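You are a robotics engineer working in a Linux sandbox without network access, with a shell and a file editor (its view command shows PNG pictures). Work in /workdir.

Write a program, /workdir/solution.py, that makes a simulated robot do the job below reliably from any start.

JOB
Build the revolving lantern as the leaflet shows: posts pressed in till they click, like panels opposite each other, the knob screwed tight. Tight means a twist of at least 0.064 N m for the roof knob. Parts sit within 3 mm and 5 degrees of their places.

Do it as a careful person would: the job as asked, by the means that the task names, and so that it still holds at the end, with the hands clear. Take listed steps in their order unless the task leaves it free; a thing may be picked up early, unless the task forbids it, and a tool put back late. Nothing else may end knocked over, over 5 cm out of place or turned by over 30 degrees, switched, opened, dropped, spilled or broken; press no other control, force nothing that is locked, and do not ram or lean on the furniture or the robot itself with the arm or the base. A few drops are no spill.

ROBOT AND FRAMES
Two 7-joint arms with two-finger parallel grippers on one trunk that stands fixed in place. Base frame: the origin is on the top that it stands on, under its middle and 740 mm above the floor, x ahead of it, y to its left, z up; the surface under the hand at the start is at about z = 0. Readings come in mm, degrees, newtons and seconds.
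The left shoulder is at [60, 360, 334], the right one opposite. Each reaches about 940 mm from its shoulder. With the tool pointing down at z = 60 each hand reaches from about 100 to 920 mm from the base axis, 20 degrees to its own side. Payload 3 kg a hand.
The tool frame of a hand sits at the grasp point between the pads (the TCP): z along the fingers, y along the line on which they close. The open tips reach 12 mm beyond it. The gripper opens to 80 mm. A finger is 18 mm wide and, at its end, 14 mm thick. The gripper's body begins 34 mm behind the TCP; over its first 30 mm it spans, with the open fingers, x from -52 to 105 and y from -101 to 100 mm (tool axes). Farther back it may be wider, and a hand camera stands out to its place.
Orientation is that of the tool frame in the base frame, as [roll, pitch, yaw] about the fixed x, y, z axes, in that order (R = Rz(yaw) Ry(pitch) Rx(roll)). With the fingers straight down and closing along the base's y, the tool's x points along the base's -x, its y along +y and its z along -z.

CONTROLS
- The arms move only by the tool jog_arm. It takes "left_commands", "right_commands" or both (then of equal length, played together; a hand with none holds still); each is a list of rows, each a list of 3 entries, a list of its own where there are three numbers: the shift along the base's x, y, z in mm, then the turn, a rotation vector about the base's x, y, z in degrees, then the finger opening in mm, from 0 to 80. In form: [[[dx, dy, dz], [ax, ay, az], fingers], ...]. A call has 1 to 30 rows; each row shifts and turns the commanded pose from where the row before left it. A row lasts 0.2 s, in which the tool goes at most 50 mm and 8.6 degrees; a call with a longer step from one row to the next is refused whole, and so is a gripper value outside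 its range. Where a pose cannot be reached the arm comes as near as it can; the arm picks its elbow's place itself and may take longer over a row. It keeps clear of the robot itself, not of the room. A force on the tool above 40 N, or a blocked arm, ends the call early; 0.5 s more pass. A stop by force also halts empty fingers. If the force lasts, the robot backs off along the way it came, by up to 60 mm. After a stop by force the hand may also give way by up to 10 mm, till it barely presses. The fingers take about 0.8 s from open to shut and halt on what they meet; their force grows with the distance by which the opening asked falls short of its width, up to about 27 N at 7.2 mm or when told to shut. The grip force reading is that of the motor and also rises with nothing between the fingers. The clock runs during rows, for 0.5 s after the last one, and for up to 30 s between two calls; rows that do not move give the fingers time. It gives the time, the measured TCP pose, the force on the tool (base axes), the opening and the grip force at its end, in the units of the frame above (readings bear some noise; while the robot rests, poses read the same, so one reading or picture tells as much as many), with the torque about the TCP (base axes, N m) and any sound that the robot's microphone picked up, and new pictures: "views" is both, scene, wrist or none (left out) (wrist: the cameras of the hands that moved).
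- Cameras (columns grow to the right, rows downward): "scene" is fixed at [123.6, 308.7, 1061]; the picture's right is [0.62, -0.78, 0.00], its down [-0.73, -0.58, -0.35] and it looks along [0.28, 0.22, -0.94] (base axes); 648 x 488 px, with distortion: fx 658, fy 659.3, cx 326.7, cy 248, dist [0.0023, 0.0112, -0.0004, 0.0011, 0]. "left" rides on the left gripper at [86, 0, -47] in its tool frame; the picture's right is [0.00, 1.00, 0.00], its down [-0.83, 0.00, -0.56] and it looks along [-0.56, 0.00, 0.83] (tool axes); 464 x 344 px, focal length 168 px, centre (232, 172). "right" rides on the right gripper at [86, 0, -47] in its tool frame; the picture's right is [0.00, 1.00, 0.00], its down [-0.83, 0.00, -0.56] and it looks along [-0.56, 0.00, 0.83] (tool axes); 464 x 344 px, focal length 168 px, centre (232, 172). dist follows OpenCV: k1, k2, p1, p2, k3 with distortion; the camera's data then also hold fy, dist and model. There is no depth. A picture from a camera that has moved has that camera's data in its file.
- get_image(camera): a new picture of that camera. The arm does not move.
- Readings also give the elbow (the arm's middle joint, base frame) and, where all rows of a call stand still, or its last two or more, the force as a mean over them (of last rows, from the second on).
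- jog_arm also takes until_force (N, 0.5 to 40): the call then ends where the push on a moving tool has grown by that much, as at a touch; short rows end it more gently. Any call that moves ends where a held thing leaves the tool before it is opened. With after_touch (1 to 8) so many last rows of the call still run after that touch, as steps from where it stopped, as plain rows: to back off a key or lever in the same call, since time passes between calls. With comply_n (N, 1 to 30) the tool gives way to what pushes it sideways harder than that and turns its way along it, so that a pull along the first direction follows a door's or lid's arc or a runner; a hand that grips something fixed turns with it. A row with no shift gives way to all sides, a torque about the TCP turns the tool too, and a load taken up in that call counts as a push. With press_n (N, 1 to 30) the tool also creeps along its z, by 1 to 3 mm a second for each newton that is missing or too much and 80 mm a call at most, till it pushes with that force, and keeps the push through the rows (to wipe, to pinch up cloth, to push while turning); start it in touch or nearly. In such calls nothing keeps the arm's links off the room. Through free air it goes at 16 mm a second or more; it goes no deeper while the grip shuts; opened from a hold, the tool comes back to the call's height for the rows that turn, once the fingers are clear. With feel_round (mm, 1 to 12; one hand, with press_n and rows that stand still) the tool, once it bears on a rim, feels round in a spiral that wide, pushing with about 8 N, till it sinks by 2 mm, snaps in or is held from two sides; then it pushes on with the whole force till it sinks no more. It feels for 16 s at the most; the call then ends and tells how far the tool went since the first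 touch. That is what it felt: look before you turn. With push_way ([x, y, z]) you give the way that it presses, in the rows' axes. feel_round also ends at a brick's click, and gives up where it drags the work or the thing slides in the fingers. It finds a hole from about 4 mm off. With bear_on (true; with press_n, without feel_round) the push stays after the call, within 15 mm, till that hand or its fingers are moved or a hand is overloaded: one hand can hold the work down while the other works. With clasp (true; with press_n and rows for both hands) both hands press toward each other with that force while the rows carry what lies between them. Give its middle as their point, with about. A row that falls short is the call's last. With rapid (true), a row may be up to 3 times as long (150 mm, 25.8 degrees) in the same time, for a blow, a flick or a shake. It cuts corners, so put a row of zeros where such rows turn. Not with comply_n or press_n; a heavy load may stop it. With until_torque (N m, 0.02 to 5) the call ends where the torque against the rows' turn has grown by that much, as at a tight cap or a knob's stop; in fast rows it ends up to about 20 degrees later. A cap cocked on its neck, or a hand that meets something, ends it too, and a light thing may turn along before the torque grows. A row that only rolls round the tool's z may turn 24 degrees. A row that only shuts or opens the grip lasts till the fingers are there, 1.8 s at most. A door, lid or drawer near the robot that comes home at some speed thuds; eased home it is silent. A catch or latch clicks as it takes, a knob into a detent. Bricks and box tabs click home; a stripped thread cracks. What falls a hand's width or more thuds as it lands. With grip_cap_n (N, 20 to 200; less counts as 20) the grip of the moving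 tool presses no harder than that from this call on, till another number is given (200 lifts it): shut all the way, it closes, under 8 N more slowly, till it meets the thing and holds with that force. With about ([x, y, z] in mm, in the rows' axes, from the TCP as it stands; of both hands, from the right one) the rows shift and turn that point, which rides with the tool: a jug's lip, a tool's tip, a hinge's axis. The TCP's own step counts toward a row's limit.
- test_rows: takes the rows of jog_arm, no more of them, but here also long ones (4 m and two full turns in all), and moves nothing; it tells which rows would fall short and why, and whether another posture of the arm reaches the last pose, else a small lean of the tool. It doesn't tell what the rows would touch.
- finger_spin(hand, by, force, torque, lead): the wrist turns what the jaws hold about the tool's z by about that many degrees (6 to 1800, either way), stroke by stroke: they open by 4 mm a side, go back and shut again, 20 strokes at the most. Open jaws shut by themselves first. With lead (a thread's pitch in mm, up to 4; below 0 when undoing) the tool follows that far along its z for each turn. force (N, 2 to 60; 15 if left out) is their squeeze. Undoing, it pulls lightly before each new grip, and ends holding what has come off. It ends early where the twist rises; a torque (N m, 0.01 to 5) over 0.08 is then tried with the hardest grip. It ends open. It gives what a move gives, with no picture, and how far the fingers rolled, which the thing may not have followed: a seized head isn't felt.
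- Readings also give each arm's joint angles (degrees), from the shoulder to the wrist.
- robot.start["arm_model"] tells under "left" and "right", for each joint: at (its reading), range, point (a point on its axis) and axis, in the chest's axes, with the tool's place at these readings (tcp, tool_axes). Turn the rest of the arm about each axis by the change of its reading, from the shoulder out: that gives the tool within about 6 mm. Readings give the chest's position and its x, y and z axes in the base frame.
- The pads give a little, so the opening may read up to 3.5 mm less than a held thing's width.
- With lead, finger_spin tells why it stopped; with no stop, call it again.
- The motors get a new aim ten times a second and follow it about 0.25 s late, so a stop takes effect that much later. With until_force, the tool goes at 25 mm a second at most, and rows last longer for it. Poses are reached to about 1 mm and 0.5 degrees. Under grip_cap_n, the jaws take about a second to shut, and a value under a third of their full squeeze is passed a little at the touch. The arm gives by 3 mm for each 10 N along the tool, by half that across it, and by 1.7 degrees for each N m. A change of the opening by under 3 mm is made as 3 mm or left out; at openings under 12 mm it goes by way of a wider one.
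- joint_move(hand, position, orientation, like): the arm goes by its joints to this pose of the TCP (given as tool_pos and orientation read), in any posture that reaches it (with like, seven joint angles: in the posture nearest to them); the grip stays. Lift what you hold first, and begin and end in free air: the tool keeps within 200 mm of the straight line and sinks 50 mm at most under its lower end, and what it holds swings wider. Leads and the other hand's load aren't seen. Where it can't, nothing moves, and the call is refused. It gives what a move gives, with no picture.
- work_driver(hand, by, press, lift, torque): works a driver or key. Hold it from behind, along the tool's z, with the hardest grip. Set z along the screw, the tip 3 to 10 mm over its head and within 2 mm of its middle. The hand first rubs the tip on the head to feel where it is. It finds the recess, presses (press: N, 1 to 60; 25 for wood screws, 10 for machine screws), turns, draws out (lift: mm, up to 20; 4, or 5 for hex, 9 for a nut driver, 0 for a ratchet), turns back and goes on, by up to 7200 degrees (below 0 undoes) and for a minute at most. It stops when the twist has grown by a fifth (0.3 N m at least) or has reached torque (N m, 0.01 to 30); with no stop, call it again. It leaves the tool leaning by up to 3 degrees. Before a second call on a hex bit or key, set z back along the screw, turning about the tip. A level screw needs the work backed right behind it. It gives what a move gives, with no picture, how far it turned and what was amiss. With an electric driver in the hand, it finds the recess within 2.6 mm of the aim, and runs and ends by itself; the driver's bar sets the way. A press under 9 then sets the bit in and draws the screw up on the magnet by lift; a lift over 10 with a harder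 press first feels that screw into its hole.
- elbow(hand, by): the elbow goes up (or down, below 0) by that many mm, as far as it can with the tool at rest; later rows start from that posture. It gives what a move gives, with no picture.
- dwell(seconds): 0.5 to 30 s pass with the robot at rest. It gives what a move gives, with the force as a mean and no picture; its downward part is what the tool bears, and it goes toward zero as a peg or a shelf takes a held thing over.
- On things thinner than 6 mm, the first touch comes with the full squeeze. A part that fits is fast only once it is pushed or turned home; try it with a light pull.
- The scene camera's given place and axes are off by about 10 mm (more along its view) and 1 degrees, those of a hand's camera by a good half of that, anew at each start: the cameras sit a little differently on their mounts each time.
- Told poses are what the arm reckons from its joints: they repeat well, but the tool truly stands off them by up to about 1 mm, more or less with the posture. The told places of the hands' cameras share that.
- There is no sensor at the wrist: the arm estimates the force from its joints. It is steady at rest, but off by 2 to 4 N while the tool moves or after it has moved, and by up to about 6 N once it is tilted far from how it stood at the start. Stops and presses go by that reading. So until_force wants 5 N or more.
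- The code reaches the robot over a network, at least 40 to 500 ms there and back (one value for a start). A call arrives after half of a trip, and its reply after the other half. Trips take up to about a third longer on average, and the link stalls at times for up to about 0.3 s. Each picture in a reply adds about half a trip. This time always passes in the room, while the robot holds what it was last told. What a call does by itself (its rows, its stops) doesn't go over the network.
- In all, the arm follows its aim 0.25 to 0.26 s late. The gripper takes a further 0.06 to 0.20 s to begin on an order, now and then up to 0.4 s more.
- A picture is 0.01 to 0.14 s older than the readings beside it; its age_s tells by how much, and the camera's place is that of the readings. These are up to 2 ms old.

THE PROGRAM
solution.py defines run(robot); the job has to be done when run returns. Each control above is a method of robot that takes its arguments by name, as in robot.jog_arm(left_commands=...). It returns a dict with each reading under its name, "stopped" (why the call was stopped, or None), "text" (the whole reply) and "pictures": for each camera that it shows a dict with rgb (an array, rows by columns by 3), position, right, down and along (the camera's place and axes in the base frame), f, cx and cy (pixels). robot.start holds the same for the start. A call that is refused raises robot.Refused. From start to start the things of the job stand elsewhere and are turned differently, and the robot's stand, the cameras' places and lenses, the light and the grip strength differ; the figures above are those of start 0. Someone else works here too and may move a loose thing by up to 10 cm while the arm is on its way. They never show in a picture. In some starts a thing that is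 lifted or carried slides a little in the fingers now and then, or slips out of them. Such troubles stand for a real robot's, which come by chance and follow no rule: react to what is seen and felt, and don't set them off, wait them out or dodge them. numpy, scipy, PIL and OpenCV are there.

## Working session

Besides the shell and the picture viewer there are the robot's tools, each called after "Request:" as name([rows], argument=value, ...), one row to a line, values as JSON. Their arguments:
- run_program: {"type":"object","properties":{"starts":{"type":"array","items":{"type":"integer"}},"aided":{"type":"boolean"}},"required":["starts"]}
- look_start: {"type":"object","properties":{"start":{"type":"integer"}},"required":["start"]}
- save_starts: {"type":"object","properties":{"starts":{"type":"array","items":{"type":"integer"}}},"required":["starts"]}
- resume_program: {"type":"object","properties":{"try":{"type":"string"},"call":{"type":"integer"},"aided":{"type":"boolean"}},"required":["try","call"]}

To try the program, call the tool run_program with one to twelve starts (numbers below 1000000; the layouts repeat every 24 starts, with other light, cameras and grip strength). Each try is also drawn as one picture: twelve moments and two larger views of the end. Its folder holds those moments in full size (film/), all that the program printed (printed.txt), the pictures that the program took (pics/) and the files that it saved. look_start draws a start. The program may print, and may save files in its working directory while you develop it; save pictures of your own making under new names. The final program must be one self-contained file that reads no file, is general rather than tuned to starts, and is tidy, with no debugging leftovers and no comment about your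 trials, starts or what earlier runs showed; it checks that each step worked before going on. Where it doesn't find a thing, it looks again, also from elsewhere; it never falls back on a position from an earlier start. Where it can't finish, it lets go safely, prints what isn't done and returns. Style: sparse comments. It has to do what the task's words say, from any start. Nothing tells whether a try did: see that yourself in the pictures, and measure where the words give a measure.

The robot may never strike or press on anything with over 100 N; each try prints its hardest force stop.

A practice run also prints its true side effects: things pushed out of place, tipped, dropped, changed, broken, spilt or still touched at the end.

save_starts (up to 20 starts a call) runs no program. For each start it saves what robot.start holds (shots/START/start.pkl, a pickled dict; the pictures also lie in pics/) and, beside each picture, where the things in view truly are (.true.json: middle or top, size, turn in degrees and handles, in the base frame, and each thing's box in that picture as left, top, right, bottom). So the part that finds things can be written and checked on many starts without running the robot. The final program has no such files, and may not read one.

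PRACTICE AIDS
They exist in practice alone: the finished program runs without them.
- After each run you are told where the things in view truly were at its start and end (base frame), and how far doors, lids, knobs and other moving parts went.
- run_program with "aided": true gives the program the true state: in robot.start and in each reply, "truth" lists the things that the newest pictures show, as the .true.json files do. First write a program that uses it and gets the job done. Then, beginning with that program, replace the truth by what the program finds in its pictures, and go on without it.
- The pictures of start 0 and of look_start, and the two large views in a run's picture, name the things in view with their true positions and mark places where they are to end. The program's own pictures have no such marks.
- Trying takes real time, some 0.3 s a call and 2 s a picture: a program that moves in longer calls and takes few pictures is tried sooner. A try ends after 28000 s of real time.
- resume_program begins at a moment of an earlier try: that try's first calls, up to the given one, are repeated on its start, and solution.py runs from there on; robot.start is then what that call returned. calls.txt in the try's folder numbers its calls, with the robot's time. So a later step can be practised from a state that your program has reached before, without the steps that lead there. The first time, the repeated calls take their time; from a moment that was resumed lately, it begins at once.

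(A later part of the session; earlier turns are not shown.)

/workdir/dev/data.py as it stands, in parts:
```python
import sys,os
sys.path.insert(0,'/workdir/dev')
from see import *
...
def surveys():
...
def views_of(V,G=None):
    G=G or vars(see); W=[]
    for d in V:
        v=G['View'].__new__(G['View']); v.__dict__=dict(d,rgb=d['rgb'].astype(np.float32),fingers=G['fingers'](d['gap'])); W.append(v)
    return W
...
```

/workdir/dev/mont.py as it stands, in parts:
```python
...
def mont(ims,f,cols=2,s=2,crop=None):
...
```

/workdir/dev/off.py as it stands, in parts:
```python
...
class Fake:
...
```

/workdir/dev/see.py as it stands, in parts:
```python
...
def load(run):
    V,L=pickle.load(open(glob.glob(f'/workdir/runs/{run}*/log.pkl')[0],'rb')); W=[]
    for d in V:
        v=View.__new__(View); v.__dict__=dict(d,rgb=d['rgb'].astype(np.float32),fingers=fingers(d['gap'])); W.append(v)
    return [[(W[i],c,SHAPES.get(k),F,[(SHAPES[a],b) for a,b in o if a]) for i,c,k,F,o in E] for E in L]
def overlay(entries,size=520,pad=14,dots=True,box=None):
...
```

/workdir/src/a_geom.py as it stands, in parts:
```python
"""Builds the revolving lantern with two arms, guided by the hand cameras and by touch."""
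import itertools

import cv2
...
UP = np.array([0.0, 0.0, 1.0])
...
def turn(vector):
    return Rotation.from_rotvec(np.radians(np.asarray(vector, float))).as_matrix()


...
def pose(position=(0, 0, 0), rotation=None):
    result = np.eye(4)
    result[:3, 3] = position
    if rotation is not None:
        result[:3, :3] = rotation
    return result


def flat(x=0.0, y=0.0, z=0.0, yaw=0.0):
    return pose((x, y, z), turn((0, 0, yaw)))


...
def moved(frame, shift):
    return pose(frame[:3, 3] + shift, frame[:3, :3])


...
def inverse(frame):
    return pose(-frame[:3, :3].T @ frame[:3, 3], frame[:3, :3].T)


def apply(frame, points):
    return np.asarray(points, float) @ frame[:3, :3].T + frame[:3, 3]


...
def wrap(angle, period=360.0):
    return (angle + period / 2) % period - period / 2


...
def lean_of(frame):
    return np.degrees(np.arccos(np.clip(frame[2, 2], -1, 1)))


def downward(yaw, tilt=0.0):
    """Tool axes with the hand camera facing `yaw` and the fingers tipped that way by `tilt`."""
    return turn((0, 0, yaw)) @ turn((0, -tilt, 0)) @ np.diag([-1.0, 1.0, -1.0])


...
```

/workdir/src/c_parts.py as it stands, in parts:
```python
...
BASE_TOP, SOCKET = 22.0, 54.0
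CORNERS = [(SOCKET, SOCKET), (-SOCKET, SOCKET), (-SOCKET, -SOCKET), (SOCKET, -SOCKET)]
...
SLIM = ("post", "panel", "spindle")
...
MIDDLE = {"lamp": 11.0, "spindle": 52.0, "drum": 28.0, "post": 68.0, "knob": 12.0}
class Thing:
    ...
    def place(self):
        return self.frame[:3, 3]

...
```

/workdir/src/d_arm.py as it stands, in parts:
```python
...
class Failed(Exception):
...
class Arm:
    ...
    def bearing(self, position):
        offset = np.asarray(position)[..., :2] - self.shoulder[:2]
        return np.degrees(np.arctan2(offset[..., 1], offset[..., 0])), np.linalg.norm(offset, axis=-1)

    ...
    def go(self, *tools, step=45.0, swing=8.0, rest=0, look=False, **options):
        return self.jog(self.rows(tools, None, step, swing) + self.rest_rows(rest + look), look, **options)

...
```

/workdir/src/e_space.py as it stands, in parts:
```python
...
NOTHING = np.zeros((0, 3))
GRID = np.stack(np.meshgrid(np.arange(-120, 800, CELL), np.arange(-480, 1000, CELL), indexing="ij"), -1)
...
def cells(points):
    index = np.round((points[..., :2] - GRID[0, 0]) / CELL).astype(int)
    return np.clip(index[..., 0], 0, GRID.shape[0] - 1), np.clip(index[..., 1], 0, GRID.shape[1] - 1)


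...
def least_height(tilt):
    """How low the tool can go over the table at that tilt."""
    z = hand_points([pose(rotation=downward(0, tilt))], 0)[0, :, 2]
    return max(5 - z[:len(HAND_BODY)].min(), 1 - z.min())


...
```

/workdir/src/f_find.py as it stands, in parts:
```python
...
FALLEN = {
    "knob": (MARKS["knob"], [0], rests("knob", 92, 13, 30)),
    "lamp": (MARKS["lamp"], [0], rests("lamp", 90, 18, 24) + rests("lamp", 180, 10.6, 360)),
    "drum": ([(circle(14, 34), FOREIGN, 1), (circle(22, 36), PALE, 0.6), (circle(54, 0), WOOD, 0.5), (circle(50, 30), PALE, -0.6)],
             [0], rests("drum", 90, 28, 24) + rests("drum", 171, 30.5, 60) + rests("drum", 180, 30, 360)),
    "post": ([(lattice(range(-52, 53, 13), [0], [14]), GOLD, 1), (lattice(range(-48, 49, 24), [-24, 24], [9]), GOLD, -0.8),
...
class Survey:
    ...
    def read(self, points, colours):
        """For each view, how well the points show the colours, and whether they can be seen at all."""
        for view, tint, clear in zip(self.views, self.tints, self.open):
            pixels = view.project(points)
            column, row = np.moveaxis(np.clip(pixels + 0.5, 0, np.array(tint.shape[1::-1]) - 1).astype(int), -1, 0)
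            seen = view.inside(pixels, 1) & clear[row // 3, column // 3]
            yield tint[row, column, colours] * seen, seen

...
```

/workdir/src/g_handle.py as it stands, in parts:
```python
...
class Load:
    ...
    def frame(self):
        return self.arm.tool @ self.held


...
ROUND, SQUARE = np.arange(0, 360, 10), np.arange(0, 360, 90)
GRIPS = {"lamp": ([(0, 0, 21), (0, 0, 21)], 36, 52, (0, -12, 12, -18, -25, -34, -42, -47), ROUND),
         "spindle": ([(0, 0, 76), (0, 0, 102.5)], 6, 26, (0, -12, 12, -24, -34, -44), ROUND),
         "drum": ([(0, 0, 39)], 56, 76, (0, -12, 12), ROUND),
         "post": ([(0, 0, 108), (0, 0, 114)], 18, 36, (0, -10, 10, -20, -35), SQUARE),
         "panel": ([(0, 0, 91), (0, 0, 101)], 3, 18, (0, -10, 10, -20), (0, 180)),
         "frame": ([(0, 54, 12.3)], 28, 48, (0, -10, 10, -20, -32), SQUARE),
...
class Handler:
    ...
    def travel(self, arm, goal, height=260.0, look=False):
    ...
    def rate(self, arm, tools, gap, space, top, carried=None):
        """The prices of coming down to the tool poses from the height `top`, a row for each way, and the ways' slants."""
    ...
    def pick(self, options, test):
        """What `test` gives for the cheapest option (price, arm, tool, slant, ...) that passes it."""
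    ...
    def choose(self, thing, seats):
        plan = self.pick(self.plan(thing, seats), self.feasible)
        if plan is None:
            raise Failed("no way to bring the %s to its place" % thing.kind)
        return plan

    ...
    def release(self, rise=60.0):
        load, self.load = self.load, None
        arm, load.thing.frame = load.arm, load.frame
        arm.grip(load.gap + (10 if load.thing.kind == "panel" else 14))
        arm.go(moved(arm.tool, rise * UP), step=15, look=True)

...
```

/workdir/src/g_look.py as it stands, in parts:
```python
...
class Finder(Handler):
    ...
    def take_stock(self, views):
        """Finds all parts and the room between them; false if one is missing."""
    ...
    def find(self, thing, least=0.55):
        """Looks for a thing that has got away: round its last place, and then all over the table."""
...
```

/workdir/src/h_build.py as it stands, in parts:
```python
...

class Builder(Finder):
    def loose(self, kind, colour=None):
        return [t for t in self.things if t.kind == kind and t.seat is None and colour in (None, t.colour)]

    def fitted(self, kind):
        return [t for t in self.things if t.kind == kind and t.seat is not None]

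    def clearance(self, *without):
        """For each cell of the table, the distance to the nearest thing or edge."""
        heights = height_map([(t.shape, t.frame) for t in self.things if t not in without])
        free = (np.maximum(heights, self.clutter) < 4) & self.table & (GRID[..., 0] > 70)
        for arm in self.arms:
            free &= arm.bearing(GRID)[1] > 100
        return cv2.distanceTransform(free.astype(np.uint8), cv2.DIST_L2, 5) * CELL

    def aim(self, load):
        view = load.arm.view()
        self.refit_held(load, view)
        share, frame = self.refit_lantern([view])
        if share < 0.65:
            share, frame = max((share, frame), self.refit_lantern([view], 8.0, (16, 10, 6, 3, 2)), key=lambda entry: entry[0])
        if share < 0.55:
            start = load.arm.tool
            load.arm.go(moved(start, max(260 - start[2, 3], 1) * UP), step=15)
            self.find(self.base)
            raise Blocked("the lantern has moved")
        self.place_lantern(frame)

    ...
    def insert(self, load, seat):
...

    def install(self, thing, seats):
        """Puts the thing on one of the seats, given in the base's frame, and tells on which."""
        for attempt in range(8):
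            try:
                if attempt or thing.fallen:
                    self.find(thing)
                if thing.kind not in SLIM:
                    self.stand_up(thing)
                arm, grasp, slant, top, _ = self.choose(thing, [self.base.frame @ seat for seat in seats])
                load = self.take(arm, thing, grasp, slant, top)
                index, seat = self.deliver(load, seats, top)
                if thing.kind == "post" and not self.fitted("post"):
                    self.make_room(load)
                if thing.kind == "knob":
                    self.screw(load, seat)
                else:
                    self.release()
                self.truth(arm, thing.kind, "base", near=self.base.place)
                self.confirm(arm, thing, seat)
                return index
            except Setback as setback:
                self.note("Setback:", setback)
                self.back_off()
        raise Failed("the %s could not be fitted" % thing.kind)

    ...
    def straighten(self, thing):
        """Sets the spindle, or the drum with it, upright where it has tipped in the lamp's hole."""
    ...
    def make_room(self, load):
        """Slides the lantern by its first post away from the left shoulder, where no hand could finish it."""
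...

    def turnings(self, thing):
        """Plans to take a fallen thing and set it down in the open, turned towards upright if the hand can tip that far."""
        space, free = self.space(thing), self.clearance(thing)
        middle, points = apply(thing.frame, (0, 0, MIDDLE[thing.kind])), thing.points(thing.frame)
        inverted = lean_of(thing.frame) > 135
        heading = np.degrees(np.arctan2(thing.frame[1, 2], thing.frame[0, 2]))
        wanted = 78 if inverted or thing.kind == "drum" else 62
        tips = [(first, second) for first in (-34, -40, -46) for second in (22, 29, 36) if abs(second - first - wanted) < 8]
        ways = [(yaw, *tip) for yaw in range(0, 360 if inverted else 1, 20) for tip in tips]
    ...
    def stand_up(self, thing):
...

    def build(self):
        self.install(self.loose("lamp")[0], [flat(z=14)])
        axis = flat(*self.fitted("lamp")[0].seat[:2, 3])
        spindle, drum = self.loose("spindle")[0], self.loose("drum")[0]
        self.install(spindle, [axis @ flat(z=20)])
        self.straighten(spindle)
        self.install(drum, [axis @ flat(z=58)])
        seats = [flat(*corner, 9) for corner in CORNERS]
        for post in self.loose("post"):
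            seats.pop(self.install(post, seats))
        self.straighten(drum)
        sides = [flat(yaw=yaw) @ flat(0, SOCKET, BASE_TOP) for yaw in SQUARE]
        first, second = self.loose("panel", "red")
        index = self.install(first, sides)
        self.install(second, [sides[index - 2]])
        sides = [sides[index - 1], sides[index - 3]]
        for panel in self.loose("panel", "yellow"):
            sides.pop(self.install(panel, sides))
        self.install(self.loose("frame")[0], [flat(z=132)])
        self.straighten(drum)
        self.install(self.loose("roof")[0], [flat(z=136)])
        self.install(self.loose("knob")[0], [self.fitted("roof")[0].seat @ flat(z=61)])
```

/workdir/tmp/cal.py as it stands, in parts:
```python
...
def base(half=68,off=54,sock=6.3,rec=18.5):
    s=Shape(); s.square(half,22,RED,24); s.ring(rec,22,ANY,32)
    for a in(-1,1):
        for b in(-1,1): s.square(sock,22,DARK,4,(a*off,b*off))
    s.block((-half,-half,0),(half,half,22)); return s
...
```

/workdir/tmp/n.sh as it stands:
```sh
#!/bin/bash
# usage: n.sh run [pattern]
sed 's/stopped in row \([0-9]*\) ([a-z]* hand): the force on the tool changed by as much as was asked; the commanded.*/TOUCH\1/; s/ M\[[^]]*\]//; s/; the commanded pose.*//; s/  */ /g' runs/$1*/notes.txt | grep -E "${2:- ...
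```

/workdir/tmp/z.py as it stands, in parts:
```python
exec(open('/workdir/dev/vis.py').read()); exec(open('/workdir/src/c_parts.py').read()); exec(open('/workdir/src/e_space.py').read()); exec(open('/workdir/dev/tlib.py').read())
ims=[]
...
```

```bash
cd /workdir && python3 - <<'E'
def sub(f,a,b,n=1):
    s=open(f).read(); assert s.count(a)>=1,(f,a); open(f,'w').write(s.replace(a,b) if n==0 else s.replace(a,b,n))
A,B,C,D,Es,F,G,L,H=['src/'+x for x in ('a_geom.py','b_vision.py','c_parts.py','d_arm.py','e_space.py','f_find.py','g_handle.py','g_look.py','h_build.py')]
s=open(H).read()
a=s.index('    def turnings(self'); b=s.index('    def build(')
c=s.index('    def clearance('); d=s.index('    def aim(')
clear=s[c:d]
s=s[:c]+s[d:a]+s[b:]
s=s.replace('class Builder(Finder):','class Builder(Righter):')
s=s.replace('''                if thing.kind not in SLIM:
                    self.stand_up(thing)
                arm, grasp, slant, top, _ = self.choose(thing, [self.base.frame @ seat for seat in seats])
''','''                places = [self.base.frame @ seat for seat in seats]
                self.set_right(thing, places)
                arm, grasp, slant, top, _ = self.choose(thing, places)
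''')
open(H,'w').write(s)
open('src/g_right.py','w').write('''

# ---------------------------------------------------------------- things that lie on their side or their head

FACINGS = np.arange(0, 360, 15)


def turning_ways(thing):
    """The hand's yaw from the thing's heading, its tilts for taking and for setting down, the grip's place along
    the thing, and a price. Equal tilts only carry the thing elsewhere."""
    lean = lean_of(thing.frame)
    if thing.kind in SLIM:
        return [(yaw, tilt, tilt + sign * 5 * round((lean - 90) / 5), along, 12 + abs(along) / 15)
                for yaw, sign in ((0, 1), (180, -1)) for tilt in (0, -24, 20, -40) for along in (0, 15, -25, 40)]
    wanted = 78 if lean > 135 or thing.kind == "drum" else 62
    tips = [(first, second, 0, 0.3 * abs(second - first - wanted))
            for first in (-34, -40, -46) for second in (22, 29, 36) if abs(second - first - wanted) < 8]
    ways = [(yaw, *tip) for yaw in (FACINGS if lean > 135 else [0]) for tip in tips]
    ways += [(180, second, first, 0, price) for first, second, _, price in tips]
    for yaw, tilt in itertools.product(FACINGS, (0, -24, -36, -46)):
        crosswise = abs(wrap(yaw, 180)) > 29 and lean < 135
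        ways.append((yaw, tilt, tilt, 5 * (crosswise and thing.kind == "knob"),
                     12 + (abs(wrap(yaw, 90)) / 6 + 2 * crosswise) * (lean < 135)))
    return ways


class Righter(Finder):
'''+clear+'''    def open_spots(self, free):
        radii = np.array([arm.bearing(GRID)[1] for arm in self.arms])
        worth, spots = np.minimum(free, 140) - 0.3 * np.maximum(np.abs(radii - 480) - 90, 0).min(0) - 0.5 * np.maximum(280 - radii[0], 0), []
        while len(spots) < 8 and worth.max() > 40:
            spots.append(GRID.reshape(-1, 2)[worth.argmax()])
            worth[np.linalg.norm(GRID - spots[-1], axis=2) < 70] = 0
        return np.reshape(spots, (-1, 2))

    def turnings(self, thing):
        """Plans to take a fallen thing and set it down in the open: turned towards upright, or where it can be turned next."""
        space, free = self.space(thing), self.clearance(thing)
        spots, ways, slim = self.open_spots(free), turning_ways(thing), thing.kind in SLIM
        middle, points = apply(thing.frame, (0, 0, MIDDLE[thing.kind])), thing.points(thing.frame)
        heading, inverted = np.degrees(np.arctan2(thing.frame[1, 2], thing.frame[0, 2])), lean_of(thing.frame) > 135
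        forward = np.array([turn((0, 0, facing))[:2, 0] for facing in FACINGS])
        opening = min(GRIPS[thing.kind][2] + 8, 80)

        @functools.cache
        def prices(arm, tilt, ahead=0.0):
            z = max(least_height(tilt), 30 * (thing.kind == "drum"))
            tools = [pose((*spot + ahead * way, z), downward(facing, tilt)) for spot in spots for facing, way in zip(FACINGS, forward)]
            return self.rate(arm, tools, opening, space, 190)[0][0].reshape(len(spots), -1)

        grasps = []
        for yaw, first, _, along, _ in ways:
            axes = downward(heading + yaw, first)
            centre = middle + along * thing.frame[:3, 2]
            centre += min(((points - centre) @ axes[:, 2]).min() + 30, 0) * axes[:, 2] * (not slim)
            grasps.append(pose((*centre[:2], max(centre[2], least_height(first))), axes))
        room = free[cells(spots[:, None, None] + forward[:, None] * np.linspace(-70, 70, 7)[:, None] * slim)].min(2)
        onward = np.min([prices(arm, -44, 40.0 * slim) for arm in self.arms], 0) + 99 * (room < 25) if len(spots) else None
        plans = []
        for arm in self.arms if len(spots) else []:
            take, slants = self.rate(arm, grasps, opening, space, 190, NOTHING)
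            for k in np.flatnonzero(take.min(0) < 40):
                (yaw, first, second, _, price), local = ways[k], apply(inverse(grasps[k]), np.vstack([middle, points]))
                if np.abs(local[:, 1]).max() > 33:
                    continue
                carried = slim or first == second
                give = prices(arm, second) + 0.02 * np.maximum(110 - free[cells(spots)], 0)[:, None]
                if carried and inverted:
                    give = give + onward.min(1, keepdims=True)
                elif carried or inverted:
                    give = give + np.roll(onward, yaw // 15 if carried else 12 * (first > second), 1)
                low = 0.5 - (local @ downward(0, second)[2]).min()
                goals = []
                for i, j in zip(*np.unravel_index(np.argsort(give, None)[:4], give.shape)):
                    axes = downward(FACINGS[j], second)
                    goals.append(pose((*spots[i] - (axes @ local[0])[:2], max(low, least_height(second))), axes))
                price += give.min() + 0.5 * max(least_height(second) - low, 0)
                plans += [(take[row, k] + price, arm, grasps[k], slants[row, k], 190, goals) for row in range(len(take))]
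        return plans

    def set_right(self, thing, seats):
        """Turns a fallen thing upright; a post or the spindle need only lie where a tilted hand can take it."""
        for _ in range(7):
            if not thing.fallen or thing.kind in SLIM and min([plan[0] for plan in self.plan(thing, seats)], default=99) < 22:
                return
            plan = self.pick(self.turnings(thing), self.feasible)
            if plan is None:
                break
            arm, grasp, slant, top, goal = plan
            width = 2 * np.abs(thing.points(inverse(grasp) @ thing.frame)[:, 1]).max()
            self.note("== stand", 180 - lean_of(goal), goal[:3, 3], width)
            self.take(arm, thing, grasp, slant, top, min(width + 19, 80))
            self.travel(arm, moved(goal, 25 * UP), top)
            arm.go(moved(goal, -UP), step=6, until_force=6)
            self.note("set", arm=arm)
            self.release()
            self.find(thing)
        if thing.kind not in SLIM:
            raise Failed("the %s could not be stood up" % thing.kind)
''')
sub(A,'import itertools\n','import functools\nimport itertools\n')
E
cat > tmp/t1.py <<'E'
import sys,time; sys.path.insert(0,'/workdir/dev')
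from off import *
from data import surveys, views_of
class O(Logged,Builder):
    def note(s,*a,**k): pass
S=surveys(); rng=np.random.default_rng(1)
for name in sys.argv[1:]:
  name=[k for k in S if name in k][0]; n=int(name.split('start')[1])%24
  d=O(Fake(n)); d.take_stock(views_of(S[name][0],globals())); d.active=d.arms[0]
  print(name,[(tuple(s),int(d.clearance()[cells(s)])) for s in d.open_spots(d.clearance()).astype(int).tolist() for s in [np.array(s)]].__repr__().replace('np.int64',''))
  for kind in ('post','spindle','lamp','drum','knob'):
    th=d.loose(kind)[0]; old=th.frame; free=d.clearance(th)
    for rest in (flat(yaw=rng.uniform(0,360))@FALLEN[kind][2][0],flat(yaw=rng.uniform(0,360))@FALLEN[kind][2][-1]):
        for _ in range(500):
            th.frame=flat(*(old[:2,3]+rng.normal(0,60,2)))@rest
            if free[cells(th.points(th.frame))].min()>3: break
        t0=time.time()
        direct=min([p[0] for p in d.plan(th,[d.base.frame@flat(*c,9) for c in CORNERS] if kind=='post' else [d.base.frame@flat(z=20)])],default=99) if kind in SLIM else 99
        P=d.turnings(th); P.sort(key=lambda p:p[0]); p=P[0] if P else None
        print('  ',kind,'%.0f'%lean_of(th.frame),th.place[:2].round(),'direct %.0f'%direct,len(P),p and ('%.1f'%p[0],p[1].hand,'%.0f'%(180-lean_of(p[2])),float(p[2][2,3].round(1)),['%.0f %s'%(180-lean_of(g),g[:3,3].round()) for g in p[5][:1]]),'%.1fs'%(time.time()-t0))
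    th.frame=old
E
python3 tmp/t1.py 020_start3 012_start23 & python3 tmp/t1.py 020_start1 012_start20 > tmp/o.txt; wait; cat tmp/o.txt
```

```text
020_start3 [(((524), (-124)), 111), (((596), (-120)), 104), (((472), (-76)), 84), (((144), (-180)), 76), (((668), (-124)), 100), (((372), (-64)), 67), (((508), (-196)), 60), (((128), (88)), 60)]
   post 90 [319. 394.] direct 99 0 None 0.5s
   post 90 [475. 266.] direct 99 0 None 0.6s
   spindle 92 [191. 403.] direct 99 0 None 0.6s
   spindle 92 [160. 370.] direct 99 0 None 0.6s
   lamp 90 [244. 465.] direct 99 52 ('22.7', 'left', '24', 18.0, ['24 [ 524. -124.   18.]']) 1.0s
   lamp 180 [268. 427.] direct 99 12 ('21.9', 'left', '46', 16.1, ['29 [ 529. -127.   22.]']) 0.9s
   drum 90 [377.  63.] direct 99 80 ('12.1', 'left', '24', 34.3, ['24 [417. -30.  35.]']) 1.7s
   drum 180 [416.  25.] direct 99 1144 ('1.0', 'right', '46', 36.6, ['29 [418. -32.  41.]']) 2.6s
   knob 92 [273. 472.] direct 99 56 ('25.8', 'left', '36', 16.0, ['36 [ 524. -124.   16.]']) 1.2s
   knob 92 [187. 481.] direct 99 44 ('29.6', 'left', '36', 16.0, ['36 [ 524. -124.   16.]']) 0.9s
012_start23 [(((632), (344)), 131), (((352), (-36)), 87), (((296), (40)), 81), (((580), (392)), 80), (((476), (-480)), 79), (((484), (-220)), 76), (((608), (276)), 76), (((680), (292)), 88)]
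   post 90 [358. 275.] direct 99 4 ('30.4', 'right', '0', 13.0, ['0 [335.  30.  14.]']) 0.7s
   post 90 [302. 281.] direct 99 100 ('17.6', 'right', '40', 16.0, ['40 [ 476. -480.   17.]']) 1.8s
   spindle 92 [313. 304.] direct 99 16 ('29.1', 'left', '0', 13.0, ['0 [672. 344.  14.]']) 1.0s
   spindle 92 [324. 275.] direct 99 0 None 0.6s
   lamp 90 [193. 406.] direct 99 96 ('2.3', 'right', '22', 18.0, ['40 [ 476. -480.   18.]']) 1.7s
   lamp 180 [235. 420.] direct 99 220 ('10.2', 'left', '46', 16.1, ['29 [297.  45.  22.]']) 2.0s
   drum 90 [349. -80.] direct 99 64 ('5.4', 'left', '40', 31.9, ['36 [631. 347.  38.]']) 1.8s
   drum 180 [ 387. -201.] direct 99 1108 ('0.9', 'right', '46', 36.4, ['29 [ 425. -100.   41.]']) 2.9s
   knob 92 [297. 127.] direct 99 508 ('1.4', 'right', '40', 16.0, ['22 [293. 114.  19.]']) 1.8s
   knob 92 [192. 285.] direct 99 80 ('20.1', 'left', '36', 16.0, ['36 [633. 349.  16.]']) 1.4s
020_start1 [(((656), (332)), 107), (((160), (-184)), 92), (((472), (-176)), 89), (((160), (-104)), 89), (((292), (88)), 84), (((504), (-256)), 79), (((476), (-480)), 78), (((636), (400)), 80)]
   post 90 [344. 314.] direct 99 0 None 0.6s
   post 90 [208. 139.] direct 99 20 ('41.7', 'right', '40', 16.0, ['40 [ 476. -440.   17.]']) 1.3s
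   spindle 92 [288. 408.] direct 99 40 ('40.5', 'right', '0', 13.0, ['0 [ 476. -480.   14.]']) 1.1s
   spindle 92 [221. 225.] direct 8 76 ('12.9', 'left', '40', 16.0, ['40 [656. 332.  17.]']) 2.2s
   lamp 90 [216. 315.] direct 99 0 None 0.4s
   lamp 180 [294. 366.] direct 99 64 ('14.7', 'right', '0', 13.0, ['0 [292.  88.  14.]']) 1.5s
   drum 90 [512. -69.] direct 99 156 ('14.4', 'left', '0', 28.0, ['0 [ 160. -104.   28.]']) 2.2s
   drum 180 [496. -31.] direct 99 1188 ('6.1', 'right', '46', 36.3, ['29 [290.  84.  41.]']) 2.9s
   knob 92 [346. 174.] direct 99 244 ('16.9', 'left', '24', 15.6, ['24 [656. 332.  16.]']) 1.6s
   knob 92 [345. 248.] direct 99 0 None 0.4s
012_start20 [(((184), (-132)), 116), (((628), (372)), 103), (((468), (-480)), 90), (((520), (-244)), 87), (((152), (-196)), 84), (((152), (-68)), 84), (((596), (-244)), 79), (((224), (-72)), 76)]
   post 90 [203. 338.] direct 99 0 None 0.6s
   post 90 [209. 344.] direct 99 0 None 0.5s
   spindle 92 [204. 158.] direct 99 60 ('16.3', 'right', '24', 15.6, ['24 [224. -72.  16.]']) 1.5s
   spindle 92 [336. 140.] direct 99 16 ('15.9', 'left', '24', 15.6, ['24 [ 184. -132.   16.]']) 1.2s
   lamp 90 [168. 432.] direct 99 24 ('25.8', 'left', '46', 18.0, ['46 [ 184. -132.   18.]']) 0.9s
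   lamp 180 [186. 374.] direct 99 0 None 0.5s
   drum 90 [371.  43.] direct 99 124 ('1.0', 'left', '46', 31.3, ['29 [629. 374.  39.]']) 1.9s
   drum 180 [367.  10.] direct 99 1168 ('1.8', 'left', '46', 36.1, ['29 [228. -70.  40.]']) 2.6s
   knob 92 [500. 387.] direct 99 28 ('22.0', 'left', '46', 16.1, ['46 [648. 374.  16.]']) 0.7s
   knob 92 [531. 269.] direct 99 236 ('38.2', 'left', '36', 16.0, ['36 [642. 376.  16.]']) 1.5s
```

```bash
cd /workdir && python3 - <<'E'
def sub(f,a,b,n=1):
    s=open(f).read(); assert s.count(a)>=1,(f,a); open(f,'w').write(s.replace(a,b) if n==0 else s.replace(a,b,n))
A,B,C,D,Es,F,G,L,H=['src/'+x for x in ('a_geom.py','b_vision.py','c_parts.py','d_arm.py','e_space.py','f_find.py','g_handle.py','g_look.py','h_build.py')]
sub(H,'''    def install(self, thing, seats):
        """Puts the thing on one of the seats, given in the base's frame, and tells on which."""
        for attempt in range(8):
            try:
                if attempt or thing.fallen:
                    self.find(thing)
''','''    def install(self, kind, seats, colour=None):
        """Puts a part of that kind on one of the seats, given in the base's frame, and tells on which."""
        last = None
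        for _ in range(8):
            try:
                if last:
                    self.find(last)
                thing = min(self.loose(kind, colour), key=lambda part: part.fallen)
                if thing.fallen and thing is not last:
                    self.find(thing)
                last = thing
''')
sub(H,'''        raise Failed("the %s could not be fitted" % thing.kind)''','''        raise Failed("the %s could not be fitted" % kind)''')
sub(H,'''if thing.kind == "post" and not self.fitted("post"):
                    self.make_room(load)
                if thing.kind == "knob":''','''if kind == "post" and not self.fitted("post"):
                    self.make_room(load)
                if kind == "knob":''')
s=open(H).read()
s=s[:s.index('    def build(')]+'''    def build(self):
        self.install("lamp", [flat(z=14)])
        axis = flat(*self.fitted("lamp")[0].seat[:2, 3])
        self.install("spindle", [axis @ flat(z=20)])
        self.straighten(*self.fitted("spindle"))
        self.install("drum", [axis @ flat(z=58)])
        sockets = [flat(*corner, 9) for corner in CORNERS]
        while sockets:
            sockets.pop(self.install("post", sockets))
        self.straighten(*self.fitted("drum"))
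        sides = [flat(yaw=yaw) @ flat(0, SOCKET, BASE_TOP) for yaw in SQUARE]
        first = self.install("panel", sides, "red")
        self.install("panel", [sides[first - 2]], "red")
        sides = [sides[first - 1], sides[first - 3]]
        while sides:
            sides.pop(self.install("panel", sides, "yellow"))
        self.install("frame", [flat(z=132)])
        self.straighten(*self.fitted("drum"))
        self.install("roof", [flat(z=136)])
        self.install("knob", [self.fitted("roof")[0].seat @ flat(z=61)])
'''
open(H,'w').write(s)
E
./mk e14
```

```text
(no output)
```

Request:
run_program(starts=[25,27], aided=true)

```text
start 25: the program ran to its end; ended at 237 s after 177 calls; force stops 0; side effects: none; picture: runs/023_start25/film.png
truly, at the start (base frame, mm): lantern base middle [326.0, -86.0, 11.0], turned -101.0 degrees; red lantern panel middle [421.0, 395.0, 59.0], turned -94.0 degrees; yellow lantern panel middle [501.0, 390.0, 59.0], turned -94.0 degrees; red lantern panel middle [461.0, 392.0, 59.0], turned -94.0 degrees; yellow lantern panel middle [541.0, 387.0, 59.0], turned -94.0 degrees; round lamp middle [300.0, 362.0, 12.0], turned 163.0 degrees; brass spindle middle [261.0, 274.0, 56.0], turned -89.0 degrees; picture drum middle [493.0, -48.0, 29.0], turned 36.0 degrees; top frame middle [139.0, 59.0, 6.0], turned 178.0 degrees; lantern roof middle [447.0, 99.0, 36.0], turned -101.0 degrees; grooved post middle [441.0, 275.0, 75.0], turned -89.0 degrees; grooved post middle [396.0, 275.0, 75.0], turned -89.0 degrees; grooved post middle [351.0, 275.0, 75.0], turned -89.0 degrees; grooved post middle [306.0, 274.0, 75.0], turned -89.0 degrees; roof knob middle [325.0, 189.0, 13.0], turned -175.0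 degrees; lantern leaflet middle [651.0, 8.0, 133.0], turned -88.0 degrees
truly, at the end (base frame, mm): lantern base middle [326.0, -86.0, 11.0], turned -101.0 degrees; red lantern panel middle [421.0, 395.0, 59.0], turned -94.0 degrees; yellow lantern panel middle [501.0, 390.0, 59.0], turned -94.0 degrees; red lantern panel middle [461.0, 392.0, 59.0], turned -94.0 degrees; yellow lantern panel middle [541.0, 387.0, 59.0], turned -94.0 degrees; round lamp middle [165.0, 308.0, 18.0], turned -145.0 degrees; brass spindle middle [261.0, 273.0, 56.0], turned -89.0 degrees; picture drum middle [493.0, -48.0, 29.0], turned 36.0 degrees; top frame middle [139.0, 59.0, 6.0], turned 178.0 degrees; lantern roof middle [447.0, 99.0, 36.0], turned -101.0 degrees; grooved post middle [441.0, 275.0, 75.0], turned -89.0 degrees; grooved post middle [396.0, 275.0, 75.0], turned -89.0 degrees; grooved post middle [351.0, 274.0, 75.0], turned -89.0 degrees; grooved post middle [306.0, 274.0, 75.0], turned -89.0 degrees; roof knob middle [325.0, 189.0, 13.0], turned -175.0 degrees; post holder middle [351.0, 274.0, 10.0], turned 91.0 degrees

start 27: the program ran to its end; ended at 572 s after 328 calls; force stops 0; side effects: none; picture: runs/023_start27/film.png
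truly, at the start (base frame, mm): lantern base middle [241.0, -12.0, 11.0], turned -99.0 degrees; red lantern panel middle [375.0, 475.0, 59.0], turned -82.0 degrees; yellow lantern panel middle [454.0, 486.0, 59.0], turned -82.0 degrees; red lantern panel middle [415.0, 481.0, 59.0], turned -82.0 degrees; yellow lantern panel middle [494.0, 492.0, 59.0], turned -82.0 degrees; round lamp middle [162.0, 435.0, 12.0], turned -45.0 degrees; brass spindle middle [238.0, 354.0, 56.0], turned -89.0 degrees; picture drum middle [413.0, 24.0, 29.0], turned 158.0 degrees; top frame middle [210.0, 216.0, 6.0], turned 0.0 degrees; lantern roof middle [386.0, 194.0, 36.0], turned 174.0 degrees; grooved post middle [418.0, 357.0, 75.0], turned -89.0 degrees; grooved post middle [373.0, 356.0, 75.0], turned -89.0 degrees; grooved post middle [328.0, 355.0, 75.0], turned -89.0 degrees; grooved post middle [283.0, 354.0, 75.0], turned -89.0 degrees; roof knob middle [319.0, 421.0, 13.0], turned -117.0 degrees; lantern leaflet middle [629.0, 195.0, 133.0], turned -94.0 degrees
truly, at the end (base frame, mm): lantern base middle [241.0, -12.0, 11.0], turned -99.0 degrees; round lamp middle [520.0, -128.0, 12.0], turned 16.0 degrees; picture drum middle [413.0, 24.0, 29.0], turned 158.0 degrees; top frame middle [210.0, 216.0, 6.0], turned 0.0 degrees; lantern roof middle [386.0, 194.0, 36.0], turned 174.0 degrees; feed guide middle [421.0, -245.0, 46.0], turned -90.0 degrees; juice strainer middle [390.0, -150.0, 13.0], turned -90.0 degrees; fluted roller middle [345.0, -245.0, 81.0], turned -90.0 degrees; bronze bush middle [305.0, -150.0, 11.0], turned -90.0 degrees; roller holder middle [330.0, -245.0, 12.0], turned -90.0 degrees; ringed roller middle [255.0, -245.0, 70.0], turned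 -90.0 degrees; mill leaflet middle [649.0, -435.0, 133.0], turned -90.0 degrees; bronze bush middle [235.0, -150.0, 11.0], turned -90.0 degrees; lantern leaflet middle [629.0, 195.0, 133.0], turned -94.0 degrees; steel gear middle [340.0, -705.0, 9.0], turned -81.0 degrees; steel gear middle [245.0, -705.0, 9.0], turned -90.0 degrees
```

```bash
cd /workdir; tmp/n.sh 023_start25 . 200 | tail -32;  tmp/n.sh 023_start27 . 200 | grep -v "^stock" | tail -90
```

```text
stock base [[0.92, 0.98, 0.02]]
stock frame [[0.92, 0.9, 0.01]]
stock roof [[0.88, 0.91, 0.02]]
stock rack [[0.68, 0.73, 0.03], [0.55, 0.55, 0.03]]
stock stand [[0.63, 0.73, 0.09], [0.48, 0.36, 0.01]]
stock drum [[0.75, 0.53, 0.0]]
stock lamp [[0.85, 0.84, 0.0]]
stock knob [[0.87, 0.88, 92.0], [0.87, 0.87, 92.0]]
== right 1.59 tilt 0 yaw 60 [0. 0.] 
#3 refit lamp [ 0.57 -0.2 -0.05 -0. 0. 0. ] 0.94
#4 refit lamp [-0.04 0. -0.01 -0. 0. -0. ] 0.93
down [ 0.02 0.09 -0.14] r t162 [300.1 362.1 22.7] F[ 0.9 -0.2 0.7] gap 52.1/0 
shut r t164 [300.1 362.1 22.7] F[ 0.8 -0.1 0.8] gap 34.4/26 
FORCED DROP lamp r t175 [299.6 362.2 190.2] F[ 2.6 -1.9 1.9] gap 59.4/0 
Setback: the lamp dropped on purpose
#5 search lamp [[0.72, 0.8, 90.0], [0.72, 0.8, 90.0], [0.72, 0.8, 90.0], [0.72, 0.56, 90.0]] [172.01 301.5 17.8 ]
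 truth round lamp [165.0, 308.0, 18.0] -145.00 94 [-7.0, 42.0]
found lamp [163.38 309.84 17.8 ] 90.00
EXC Traceback (most recent call last):
 File "solution.py", line 2029, in run
 try: d.survey(); d.compare(); d.build()
 ~~~~~~~^^
 File "solution.py", line 1933, in build
 self.install("lamp", [flat(z=14)])
 ~~~~~~~~~~~~^^^^^^^^^^^^^^^^^^^^^^
 File "solution.py", line 1816, in install
 self.set_right(thing, places)
 ~~~~~~~~~~~~~~^^^^^^^^^^^^^^^
 File "solution.py", line 1687, in set_right
 raise Failed("the %s could not be stood up" % thing.kind)
<run_path>.Failed: the lamp could not be stood up
doubts []
#4 refit lamp [ 0.08 0.05 0.44 -0. 0. -0. ] 0.95
down [-0.22 -0.17 0.39] l t164 [167.2 439.3 24.3] F[ 1. -2.6 0. ] gap 52.0/0 
shut l t165 [167.2 439.3 24.3] F[ 1.2 -2.5 0. ] gap 35.0/30 
FORCED DROP lamp l t173 [172.4 442.1 193.5] F[ 0.4 -1.4 -1.3] gap 60.0/0 
Setback: the lamp dropped on purpose
#5 search lamp [[0.87, 0.68, 90.0], [0.87, 0.67, 90.0], [0.87, 0.67, 90.0], [0.87, 0.67, 90.0]] [175.62 469.68 17.53]
 truth round lamp [185.0, 477.0, 18.0] -58.00 94 [-7.0, 42.0]
found lamp [185.49 476.5 17.53] 90.00
== left 6.27 tilt 40 yaw -145 [0. 0.] 
== stand 22.00 [468. -80. 18.38] 35.98
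#6 refit lamp [ 0.33 1.07 -0.55 0.85 -1.26 -1.17] 0.78
#7 refit lamp [ 0.08 -0.19 -0.5 -0.25 0.37 0.08] 0.77
down [ 0.09 0.02 -0.34] l t212 [185.2 476.9 16.8] F[ 0.4 -1.7 0.4] gap 55.0/0 
shut l t214 [185.2 476.9 16.8] F[ 0.4 -1.8 0.6] gap 36.0/31 
set l t227 [468.5 -79.6 17.6] F[0.4 0.1 1.1] gap 36.0/31 
#8 search lamp [[0.92, 0.97, 180.0], [0.92, 0.81, 0.0]] [466.16 -85.83 21.32]
 truth round lamp [466.0, -85.0, 12.0] 142.00 180 [0.0, 24.0]
found lamp [466.16 -85.83 9.32] 180.00
== left 16.03 tilt 24 yaw 175 [0. 0.] 
== stand 24.00 [ 520. -128. 16.4] 35.93
#9 refit lamp [ 0.05 0.25 -0.71 0.23 1.78 0.03] 0.96
#10 refit lamp [-0.08 -0.2 0.08 -0.47 -0.66 0.3 ] 0.96
down [0.85 0.48 0.05] l t270 [465.5 -85.2 15.3] F[ 0.4 -2.5 -0.2] gap 55.0/0 
shut l t272 [465.6 -85.3 15.4] F[ 0.3 -2.5 0.1] gap 35.2/31 
set l t285 [ 520.3 -128.4 15.8] F[-0.3 -0.1 0.7] gap 35.2/30 
#11 search lamp [[0.91, 0.99, 180.0], [0.91, 0.83, 0.0]] [ 519.63 -128.72 21.3 ]
 truth round lamp [519.0, -129.0, 12.0] -3.00 180 [0.0, 24.0]
found lamp [ 519.63 -128.72 9.3 ] 180.00
== left 16.03 tilt 24 yaw 115 [0. 0.] 
== stand 24.00 [ 520. -128. 16.42] 35.85
#12 refit lamp [-0.15 0.19 -0.19 1.1 0.33 0.01] 0.98
#13 refit lamp [-0.21 0.1 0.27 -0.79 -0.18 0.02] 0.98
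down [-0.24 0.24 -0.11] l t326 [ 519.6 -128.6 15.7] F[ 0.8 -1.6 0. ] gap 55.0/0 
shut l t327 [ 519.6 -128.6 15.8] F[ 0.8 -1.7 0. ] gap 35.8/31 
set l t338 [ 519.7 -127.9 15.8] F[0.5 0.6 1.6] gap 35.8/31 
#14 search lamp [[0.91, 1.0, 180.0], [0.91, 0.82, 0.01]] [ 519.6 -128. 21.68]
 truth round lamp [519.0, -128.0, 12.0] -89.00 180 [0.0, 24.0]
found lamp [ 519.6 -128. 9.68] 180.00
== left 16.03 tilt 24 yaw 23 [0. 0.] 
== stand 24.00 [ 520. -128. 16.04] 35.80
#15 refit lamp [ 0.11 0.03 -0.31 -0.65 0.13 0.03] 0.96
#16 refit lamp [ 0.21 -0.18 -0.07 -0.05 0.32 -0.09] 0.97
down [ 0.08 -0.42 -0.14] l t377 [ 519.8 -127.7 15.4] F[ 1.1 -0.4 0.4] gap 54.8/0 
shut l t378 [ 519.8 -127.6 15.3] F[ 0.7 -0.3 0.2] gap 36.0/31 
set l t387 [ 519.8 -129. 15.7] F[ 1.4 -0.4 0.8] gap 36.0/31 
#17 search lamp [[0.91, 0.99, 180.0], [0.91, 0.82, 0.0]] [ 519.52 -128.35 21.64]
found lamp [ 519.52 -128.35 9.64] 180.00
== left 16.03 tilt 0 yaw 124 [0. 0.] 
== stand 0.00 [ 520. -128. 13.46] 35.91
#18 refit lamp [ 0.11 -0.21 -0.21 1.99 2.71 -0.06] 1.00
#19 refit lamp [-0.16 0.15 0.68 -0.16 0.17 0.33] 0.95
down [ 0.04 0.12 -0.53] l t428 [ 519.7 -128.4 14. ] F[ 0.6 -0.4 1.1] gap 55.0/0 
shut l t430 [ 519.7 -128.4 14.1] F[ 0.6 -0.3 1.1] gap 36.0/31 
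set l t441 [ 520.3 -128.8 15.1] F[0.6 1.3 1.1] gap 36.0/31 TOUCH5
#20 search lamp [[0.91, 0.96, 180.0], [0.91, 0.8, 0.01]] [ 520.33 -128.85 21.35]
found lamp [ 520.33 -128.85 9.35] 180.00
== left 16.03 tilt 0 yaw 119 [0. 0.] 
== stand 0.00 [ 520. -128. 13.75] 36.00
#21 refit lamp [-0.32 -0.38 0.37 1.37 1.91 -0.34] 0.94
#22 refit lamp [-0.08 0.23 0.52 1.64 0.63 -1. ] 0.94
down [-0.36 -0.34 0.36] l t483 [ 519.9 -129.6 13.5] F[ 0.4 -0.1 0. ] gap 55.0/0 
shut l t484 [ 519.8 -129.6 13.5] F[ 0.4 -0.1 0. ] gap 36.0/31 
set l t495 [ 519.7 -128.1 14.3] F[-0.5 -0.1 2.9] gap 36.0/31 
#23 search lamp [[0.92, 0.96, 180.0], [0.92, 0.8, 0.01]] [ 520.25 -128.31 21.66]
 truth round lamp [520.0, -128.0, 12.0] 95.00 180 [0.0, 24.0]
found lamp [ 520.25 -128.31 9.66] 180.00
== left 16.03 tilt 24 yaw 110 [0. 0.] 
== stand 24.00 [ 520. -128. 16.06] 35.77
#24 refit lamp [-0.17 0.12 -0.49 1.22 -0.01 0.01] 0.98
#25 refit lamp [-0.15 0.15 -0.23 -0.75 -0.1 -0.07] 0.97
down [-0.03 -0.6 -0.23] l t536 [ 519.4 -128.4 15.1] F[ 1.2 0.1 -0.5] gap 55.0/0 
shut l t538 [ 519.4 -128.5 15.1] F[ 1.2 0.1 -0.6] gap 35.8/31 
set l t548 [ 520.2 -128.2 15.4] F[ 1.1 -1.3 0.3] gap 35.8/31 
#26 search lamp [[0.92, 0.97, 180.0], [0.92, 0.81, 0.0]] [ 519.88 -128.47 21.47]
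 truth round lamp [520.0, -128.0, 12.0] 16.00 180 [0.0, 24.0]
found lamp [ 519.88 -128.47 9.47] 180.00
EXC Traceback (most recent call last):
 File "solution.py", line 2029, in run
 try: d.survey(); d.compare(); d.build()
 ~~~~~~~^^
 File "solution.py", line 1933, in build
 self.install("lamp", [flat(z=14)])
 ~~~~~~~~~~~~^^^^^^^^^^^^^^^^^^^^^^
 File "solution.py", line 1816, in install
 self.set_right(thing, places)
 ~~~~~~~~~~~~~~^^^^^^^^^^^^^^^
 File "solution.py", line 1687, in set_right
 raise Failed("the %s could not be stood up" % thing.kind)
<run_path>.Failed: the lamp could not be stood up
doubts []
```

```bash
cd /workdir && python3 - <<'E'
import sys; sys.path.insert(0,'dev')
from see import *
ims=[]
for run,ns in (('023_start25',[5]),('023_start27',[5,7,8,10,4])):
    L=load(run)
    for n in ns:
        for e in L[n]:
            ims.append(('%s %d'%(run[-2:],n),overlay([e],330,pad=8,dots=False)))
mont(ims,'tmp/a.png',5,1)
E
```

```text
(no output)
```

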